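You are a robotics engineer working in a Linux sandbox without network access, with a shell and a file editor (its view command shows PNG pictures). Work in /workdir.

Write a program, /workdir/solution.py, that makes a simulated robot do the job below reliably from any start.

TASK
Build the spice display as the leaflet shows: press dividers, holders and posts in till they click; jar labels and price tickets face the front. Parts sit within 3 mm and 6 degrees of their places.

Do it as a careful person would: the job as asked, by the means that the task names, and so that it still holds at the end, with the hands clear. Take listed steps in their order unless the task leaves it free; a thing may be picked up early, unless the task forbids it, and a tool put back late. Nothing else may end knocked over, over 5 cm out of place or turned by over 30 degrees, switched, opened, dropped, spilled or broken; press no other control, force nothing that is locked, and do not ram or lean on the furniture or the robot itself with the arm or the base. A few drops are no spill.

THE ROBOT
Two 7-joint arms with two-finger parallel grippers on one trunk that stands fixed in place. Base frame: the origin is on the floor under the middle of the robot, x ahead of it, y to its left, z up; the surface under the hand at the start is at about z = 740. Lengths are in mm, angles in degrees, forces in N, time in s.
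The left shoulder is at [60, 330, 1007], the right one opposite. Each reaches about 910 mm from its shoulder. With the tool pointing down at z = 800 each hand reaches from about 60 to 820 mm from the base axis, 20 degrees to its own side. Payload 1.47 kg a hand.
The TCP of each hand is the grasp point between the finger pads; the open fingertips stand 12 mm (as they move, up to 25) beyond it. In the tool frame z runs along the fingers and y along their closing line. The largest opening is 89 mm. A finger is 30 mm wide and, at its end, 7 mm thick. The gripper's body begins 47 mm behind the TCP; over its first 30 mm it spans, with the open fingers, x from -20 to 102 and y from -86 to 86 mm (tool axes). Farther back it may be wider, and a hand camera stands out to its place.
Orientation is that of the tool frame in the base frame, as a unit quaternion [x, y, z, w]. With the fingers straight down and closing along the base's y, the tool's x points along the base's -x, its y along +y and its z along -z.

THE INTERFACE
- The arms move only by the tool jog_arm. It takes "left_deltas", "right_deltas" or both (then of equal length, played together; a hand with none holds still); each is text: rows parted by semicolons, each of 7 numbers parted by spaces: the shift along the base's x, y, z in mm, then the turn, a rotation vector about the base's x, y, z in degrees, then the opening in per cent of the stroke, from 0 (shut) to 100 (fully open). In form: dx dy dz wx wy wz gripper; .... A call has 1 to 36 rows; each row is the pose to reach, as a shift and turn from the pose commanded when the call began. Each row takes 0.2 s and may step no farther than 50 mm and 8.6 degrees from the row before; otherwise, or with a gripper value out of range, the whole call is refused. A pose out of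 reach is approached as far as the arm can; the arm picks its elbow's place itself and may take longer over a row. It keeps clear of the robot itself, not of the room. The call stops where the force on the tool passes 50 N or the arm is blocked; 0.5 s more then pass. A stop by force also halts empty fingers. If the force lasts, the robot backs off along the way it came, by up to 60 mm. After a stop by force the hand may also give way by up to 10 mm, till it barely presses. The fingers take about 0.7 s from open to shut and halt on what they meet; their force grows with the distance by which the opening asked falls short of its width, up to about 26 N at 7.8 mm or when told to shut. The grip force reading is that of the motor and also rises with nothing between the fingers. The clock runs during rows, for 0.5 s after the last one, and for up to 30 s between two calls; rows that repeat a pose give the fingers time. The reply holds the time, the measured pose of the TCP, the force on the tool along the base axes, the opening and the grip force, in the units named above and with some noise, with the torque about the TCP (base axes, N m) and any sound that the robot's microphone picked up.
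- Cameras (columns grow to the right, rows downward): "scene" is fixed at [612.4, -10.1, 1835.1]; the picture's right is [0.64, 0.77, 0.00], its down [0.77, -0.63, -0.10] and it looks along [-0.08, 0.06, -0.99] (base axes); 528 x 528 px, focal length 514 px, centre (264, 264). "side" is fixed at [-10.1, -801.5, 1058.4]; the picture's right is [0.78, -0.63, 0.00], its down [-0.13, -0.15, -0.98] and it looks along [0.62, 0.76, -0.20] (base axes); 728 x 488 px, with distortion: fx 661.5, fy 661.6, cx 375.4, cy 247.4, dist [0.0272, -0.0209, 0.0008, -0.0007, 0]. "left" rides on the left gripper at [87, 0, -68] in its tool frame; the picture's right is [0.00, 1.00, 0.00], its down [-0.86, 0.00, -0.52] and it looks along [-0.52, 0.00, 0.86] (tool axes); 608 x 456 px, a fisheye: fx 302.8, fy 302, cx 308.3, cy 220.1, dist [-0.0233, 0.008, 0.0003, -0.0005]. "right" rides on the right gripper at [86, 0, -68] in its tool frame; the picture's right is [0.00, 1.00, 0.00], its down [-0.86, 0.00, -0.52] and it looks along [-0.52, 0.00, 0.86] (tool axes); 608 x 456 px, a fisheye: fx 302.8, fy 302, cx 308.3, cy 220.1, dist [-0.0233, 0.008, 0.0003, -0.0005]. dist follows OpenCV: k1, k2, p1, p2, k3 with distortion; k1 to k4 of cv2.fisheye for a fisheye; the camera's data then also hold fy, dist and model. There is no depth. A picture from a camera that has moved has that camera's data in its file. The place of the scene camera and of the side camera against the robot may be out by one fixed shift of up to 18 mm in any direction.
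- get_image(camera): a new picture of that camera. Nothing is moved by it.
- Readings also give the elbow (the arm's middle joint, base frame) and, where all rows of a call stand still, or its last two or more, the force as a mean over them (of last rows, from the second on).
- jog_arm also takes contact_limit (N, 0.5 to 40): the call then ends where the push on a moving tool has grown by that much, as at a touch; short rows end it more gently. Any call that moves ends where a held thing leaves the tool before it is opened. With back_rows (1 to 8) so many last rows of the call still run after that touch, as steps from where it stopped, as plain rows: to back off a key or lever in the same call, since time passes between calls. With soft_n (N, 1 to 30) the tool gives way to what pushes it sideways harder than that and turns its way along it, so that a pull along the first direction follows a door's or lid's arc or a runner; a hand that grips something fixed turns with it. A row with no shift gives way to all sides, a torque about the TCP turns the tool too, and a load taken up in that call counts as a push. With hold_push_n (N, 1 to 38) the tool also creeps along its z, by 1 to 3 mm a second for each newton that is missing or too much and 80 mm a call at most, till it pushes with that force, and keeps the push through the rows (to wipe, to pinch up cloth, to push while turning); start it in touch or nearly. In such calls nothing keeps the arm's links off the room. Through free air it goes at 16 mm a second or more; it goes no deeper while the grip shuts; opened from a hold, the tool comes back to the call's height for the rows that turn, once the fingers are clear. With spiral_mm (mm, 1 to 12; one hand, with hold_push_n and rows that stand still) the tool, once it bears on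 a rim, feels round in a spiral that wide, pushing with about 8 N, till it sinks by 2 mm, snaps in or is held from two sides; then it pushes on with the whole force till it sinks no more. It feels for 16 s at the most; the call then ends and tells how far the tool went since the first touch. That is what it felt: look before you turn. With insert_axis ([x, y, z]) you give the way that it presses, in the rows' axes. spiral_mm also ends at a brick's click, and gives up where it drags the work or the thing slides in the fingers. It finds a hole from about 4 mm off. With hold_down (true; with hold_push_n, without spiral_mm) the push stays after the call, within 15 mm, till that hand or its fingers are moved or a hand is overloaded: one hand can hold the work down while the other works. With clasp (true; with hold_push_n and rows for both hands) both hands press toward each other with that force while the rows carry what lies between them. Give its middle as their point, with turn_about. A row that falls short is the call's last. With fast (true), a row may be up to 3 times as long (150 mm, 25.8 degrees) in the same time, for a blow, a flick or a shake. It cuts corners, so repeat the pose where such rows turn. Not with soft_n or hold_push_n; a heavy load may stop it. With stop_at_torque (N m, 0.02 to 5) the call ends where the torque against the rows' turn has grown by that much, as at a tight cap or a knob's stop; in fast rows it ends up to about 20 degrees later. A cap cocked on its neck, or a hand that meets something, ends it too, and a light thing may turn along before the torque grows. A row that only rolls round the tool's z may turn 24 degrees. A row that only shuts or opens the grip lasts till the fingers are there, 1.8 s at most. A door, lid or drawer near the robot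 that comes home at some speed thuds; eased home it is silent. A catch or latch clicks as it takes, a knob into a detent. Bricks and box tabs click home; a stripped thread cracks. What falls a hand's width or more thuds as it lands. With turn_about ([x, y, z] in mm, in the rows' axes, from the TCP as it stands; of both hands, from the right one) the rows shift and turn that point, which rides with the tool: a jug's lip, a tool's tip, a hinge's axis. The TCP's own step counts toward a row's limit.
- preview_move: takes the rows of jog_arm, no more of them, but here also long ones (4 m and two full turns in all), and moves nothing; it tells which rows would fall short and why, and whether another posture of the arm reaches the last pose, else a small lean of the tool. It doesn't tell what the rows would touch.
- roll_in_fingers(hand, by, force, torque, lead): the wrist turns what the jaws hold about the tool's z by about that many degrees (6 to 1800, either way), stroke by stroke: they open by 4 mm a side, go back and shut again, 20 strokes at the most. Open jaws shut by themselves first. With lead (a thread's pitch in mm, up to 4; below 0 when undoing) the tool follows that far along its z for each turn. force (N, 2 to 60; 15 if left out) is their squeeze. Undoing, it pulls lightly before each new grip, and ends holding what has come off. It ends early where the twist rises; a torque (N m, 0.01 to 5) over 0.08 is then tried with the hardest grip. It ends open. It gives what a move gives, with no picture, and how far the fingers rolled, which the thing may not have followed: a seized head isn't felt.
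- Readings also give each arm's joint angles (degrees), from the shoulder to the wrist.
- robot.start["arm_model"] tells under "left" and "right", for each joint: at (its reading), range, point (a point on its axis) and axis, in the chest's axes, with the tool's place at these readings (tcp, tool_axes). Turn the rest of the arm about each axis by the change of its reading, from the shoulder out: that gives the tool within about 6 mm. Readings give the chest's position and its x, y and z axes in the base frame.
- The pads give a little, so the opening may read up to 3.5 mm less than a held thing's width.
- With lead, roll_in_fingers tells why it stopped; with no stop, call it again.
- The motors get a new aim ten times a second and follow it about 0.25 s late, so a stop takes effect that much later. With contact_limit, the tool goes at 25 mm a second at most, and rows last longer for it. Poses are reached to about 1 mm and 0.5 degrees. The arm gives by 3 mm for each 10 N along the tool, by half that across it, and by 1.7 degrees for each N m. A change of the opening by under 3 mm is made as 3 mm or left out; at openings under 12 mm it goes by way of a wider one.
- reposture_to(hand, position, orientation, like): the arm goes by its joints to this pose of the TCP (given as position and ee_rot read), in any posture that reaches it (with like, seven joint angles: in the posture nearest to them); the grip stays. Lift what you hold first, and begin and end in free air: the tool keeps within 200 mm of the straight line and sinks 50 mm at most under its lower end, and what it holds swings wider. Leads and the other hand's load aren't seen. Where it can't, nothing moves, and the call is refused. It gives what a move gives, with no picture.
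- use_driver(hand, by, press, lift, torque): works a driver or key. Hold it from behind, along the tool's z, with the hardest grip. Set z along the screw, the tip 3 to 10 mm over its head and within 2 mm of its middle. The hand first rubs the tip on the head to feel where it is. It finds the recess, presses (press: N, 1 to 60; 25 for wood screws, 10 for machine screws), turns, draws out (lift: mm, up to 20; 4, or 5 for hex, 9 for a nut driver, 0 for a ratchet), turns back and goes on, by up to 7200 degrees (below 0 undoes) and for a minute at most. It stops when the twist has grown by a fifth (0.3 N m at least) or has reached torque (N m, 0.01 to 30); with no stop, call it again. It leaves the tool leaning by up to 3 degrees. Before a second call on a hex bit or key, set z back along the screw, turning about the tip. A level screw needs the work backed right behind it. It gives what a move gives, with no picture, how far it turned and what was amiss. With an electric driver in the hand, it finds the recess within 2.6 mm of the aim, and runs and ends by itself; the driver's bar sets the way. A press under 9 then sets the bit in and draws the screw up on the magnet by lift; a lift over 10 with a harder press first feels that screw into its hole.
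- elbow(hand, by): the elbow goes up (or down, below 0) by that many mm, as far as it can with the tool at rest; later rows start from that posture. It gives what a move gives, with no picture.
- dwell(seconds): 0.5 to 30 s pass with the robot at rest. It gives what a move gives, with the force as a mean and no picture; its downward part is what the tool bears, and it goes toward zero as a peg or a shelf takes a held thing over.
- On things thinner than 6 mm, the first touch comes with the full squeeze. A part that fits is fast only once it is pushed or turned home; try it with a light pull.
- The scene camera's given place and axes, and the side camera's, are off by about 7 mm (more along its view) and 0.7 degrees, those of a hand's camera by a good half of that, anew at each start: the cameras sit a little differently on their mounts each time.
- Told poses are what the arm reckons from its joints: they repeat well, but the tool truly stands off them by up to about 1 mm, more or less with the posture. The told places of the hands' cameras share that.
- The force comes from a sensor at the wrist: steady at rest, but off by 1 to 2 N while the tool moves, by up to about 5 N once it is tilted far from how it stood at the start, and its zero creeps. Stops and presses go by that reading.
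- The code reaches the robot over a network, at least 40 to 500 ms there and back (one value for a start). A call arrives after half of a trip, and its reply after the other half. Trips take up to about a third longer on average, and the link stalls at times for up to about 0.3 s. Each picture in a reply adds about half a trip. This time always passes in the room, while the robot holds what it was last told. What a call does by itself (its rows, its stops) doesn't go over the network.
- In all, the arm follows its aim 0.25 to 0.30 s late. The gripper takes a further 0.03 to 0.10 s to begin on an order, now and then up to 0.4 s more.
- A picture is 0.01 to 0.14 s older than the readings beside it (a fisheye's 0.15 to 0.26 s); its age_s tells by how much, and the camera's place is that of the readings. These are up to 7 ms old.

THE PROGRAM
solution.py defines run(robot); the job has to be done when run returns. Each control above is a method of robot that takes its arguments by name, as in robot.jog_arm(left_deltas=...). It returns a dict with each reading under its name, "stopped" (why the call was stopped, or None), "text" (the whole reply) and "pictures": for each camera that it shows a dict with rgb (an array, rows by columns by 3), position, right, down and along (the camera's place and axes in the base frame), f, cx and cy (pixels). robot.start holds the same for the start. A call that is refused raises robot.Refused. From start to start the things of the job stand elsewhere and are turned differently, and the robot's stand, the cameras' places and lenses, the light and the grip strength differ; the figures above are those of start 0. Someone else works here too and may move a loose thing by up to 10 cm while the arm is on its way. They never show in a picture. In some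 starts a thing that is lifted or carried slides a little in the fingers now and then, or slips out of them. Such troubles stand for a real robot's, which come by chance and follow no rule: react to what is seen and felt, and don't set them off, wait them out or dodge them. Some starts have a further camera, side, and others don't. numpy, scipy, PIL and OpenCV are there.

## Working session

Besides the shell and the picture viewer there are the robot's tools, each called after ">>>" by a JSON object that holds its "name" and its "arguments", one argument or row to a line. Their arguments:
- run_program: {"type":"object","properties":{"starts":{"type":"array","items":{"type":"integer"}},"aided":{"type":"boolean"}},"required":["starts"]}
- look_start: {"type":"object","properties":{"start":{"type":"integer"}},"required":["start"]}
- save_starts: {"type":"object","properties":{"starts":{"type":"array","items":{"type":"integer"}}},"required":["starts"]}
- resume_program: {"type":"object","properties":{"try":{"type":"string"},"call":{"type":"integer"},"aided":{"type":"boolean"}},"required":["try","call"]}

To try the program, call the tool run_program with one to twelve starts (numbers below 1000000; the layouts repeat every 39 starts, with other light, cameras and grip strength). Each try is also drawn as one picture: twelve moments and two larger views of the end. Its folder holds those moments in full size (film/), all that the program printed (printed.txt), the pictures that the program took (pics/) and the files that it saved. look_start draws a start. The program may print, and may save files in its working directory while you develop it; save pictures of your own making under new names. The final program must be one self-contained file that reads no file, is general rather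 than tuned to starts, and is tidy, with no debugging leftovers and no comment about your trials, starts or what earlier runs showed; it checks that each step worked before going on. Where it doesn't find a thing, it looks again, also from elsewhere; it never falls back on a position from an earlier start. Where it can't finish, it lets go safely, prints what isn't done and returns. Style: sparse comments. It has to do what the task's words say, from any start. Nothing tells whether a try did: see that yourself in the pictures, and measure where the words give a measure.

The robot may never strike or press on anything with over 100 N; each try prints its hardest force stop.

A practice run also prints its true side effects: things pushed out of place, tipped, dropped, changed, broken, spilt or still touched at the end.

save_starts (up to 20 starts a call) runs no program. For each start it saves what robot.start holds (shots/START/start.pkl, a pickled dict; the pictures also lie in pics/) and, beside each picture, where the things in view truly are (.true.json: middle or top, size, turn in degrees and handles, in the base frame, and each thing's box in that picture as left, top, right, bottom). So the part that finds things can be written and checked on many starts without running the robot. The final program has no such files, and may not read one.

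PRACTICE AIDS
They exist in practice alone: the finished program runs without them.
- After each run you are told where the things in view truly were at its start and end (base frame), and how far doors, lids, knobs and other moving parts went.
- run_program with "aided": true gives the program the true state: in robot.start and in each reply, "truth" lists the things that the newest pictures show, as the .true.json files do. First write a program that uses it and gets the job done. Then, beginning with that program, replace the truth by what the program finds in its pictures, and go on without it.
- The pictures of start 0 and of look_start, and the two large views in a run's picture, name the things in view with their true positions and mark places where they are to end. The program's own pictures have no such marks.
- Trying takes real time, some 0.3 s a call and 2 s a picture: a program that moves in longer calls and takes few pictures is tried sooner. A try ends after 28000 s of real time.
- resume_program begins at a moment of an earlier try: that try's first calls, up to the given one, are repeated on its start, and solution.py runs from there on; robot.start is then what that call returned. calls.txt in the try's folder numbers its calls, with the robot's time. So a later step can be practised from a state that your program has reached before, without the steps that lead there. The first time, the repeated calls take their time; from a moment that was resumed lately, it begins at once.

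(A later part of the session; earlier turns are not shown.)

View /tmp/m.png

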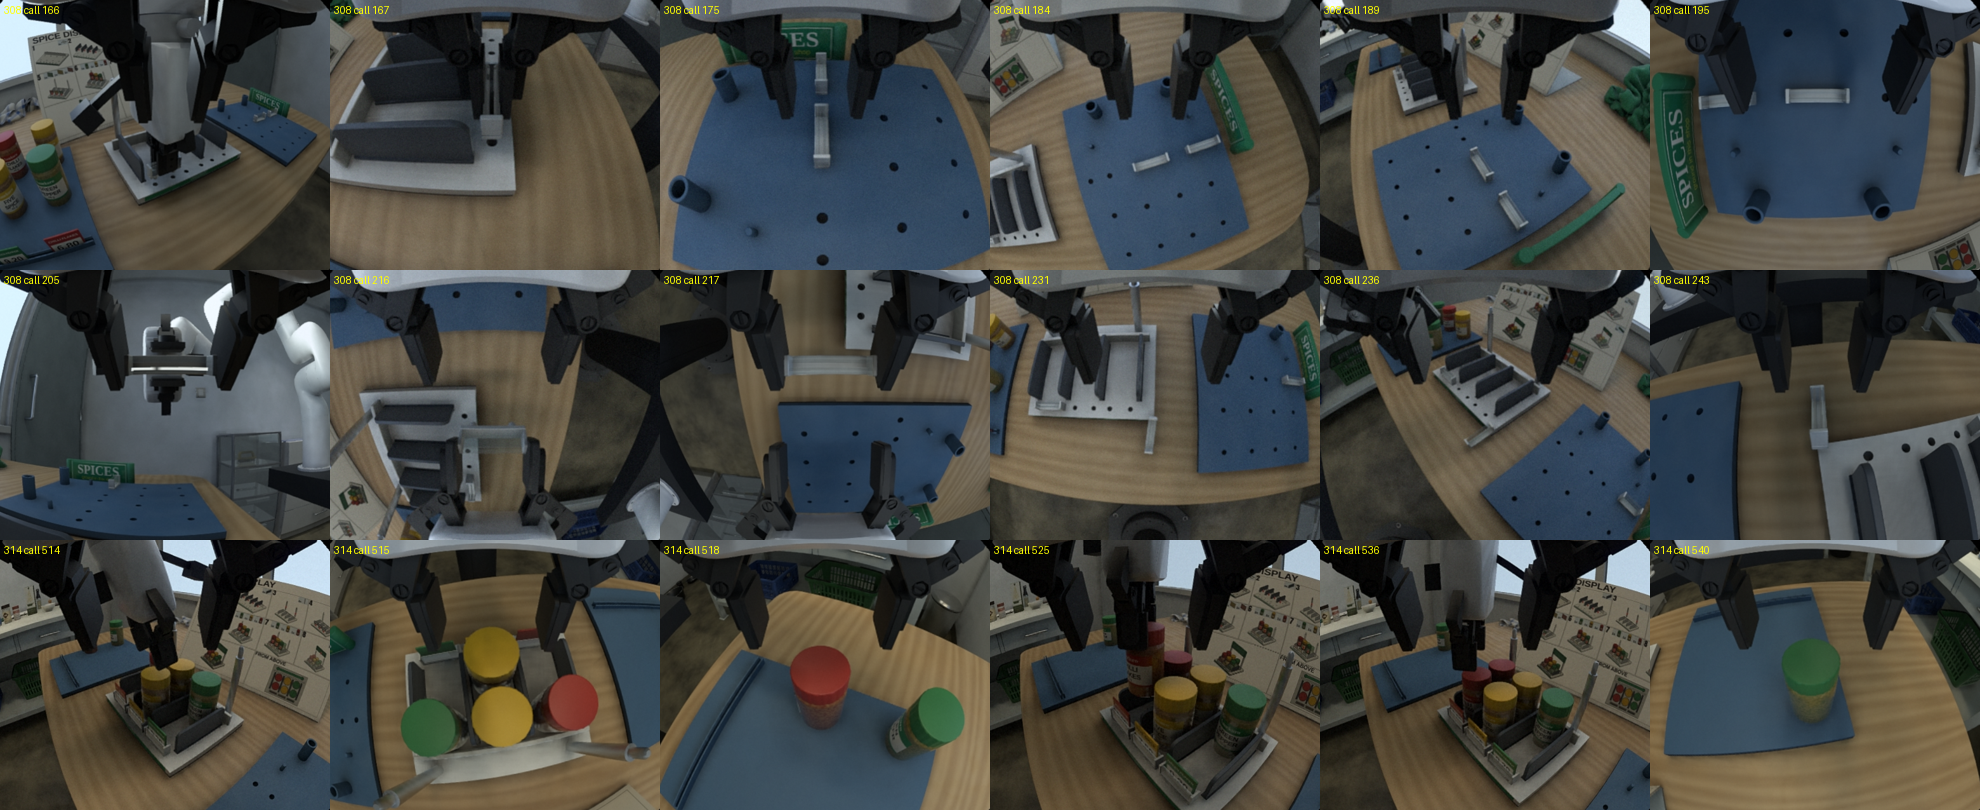

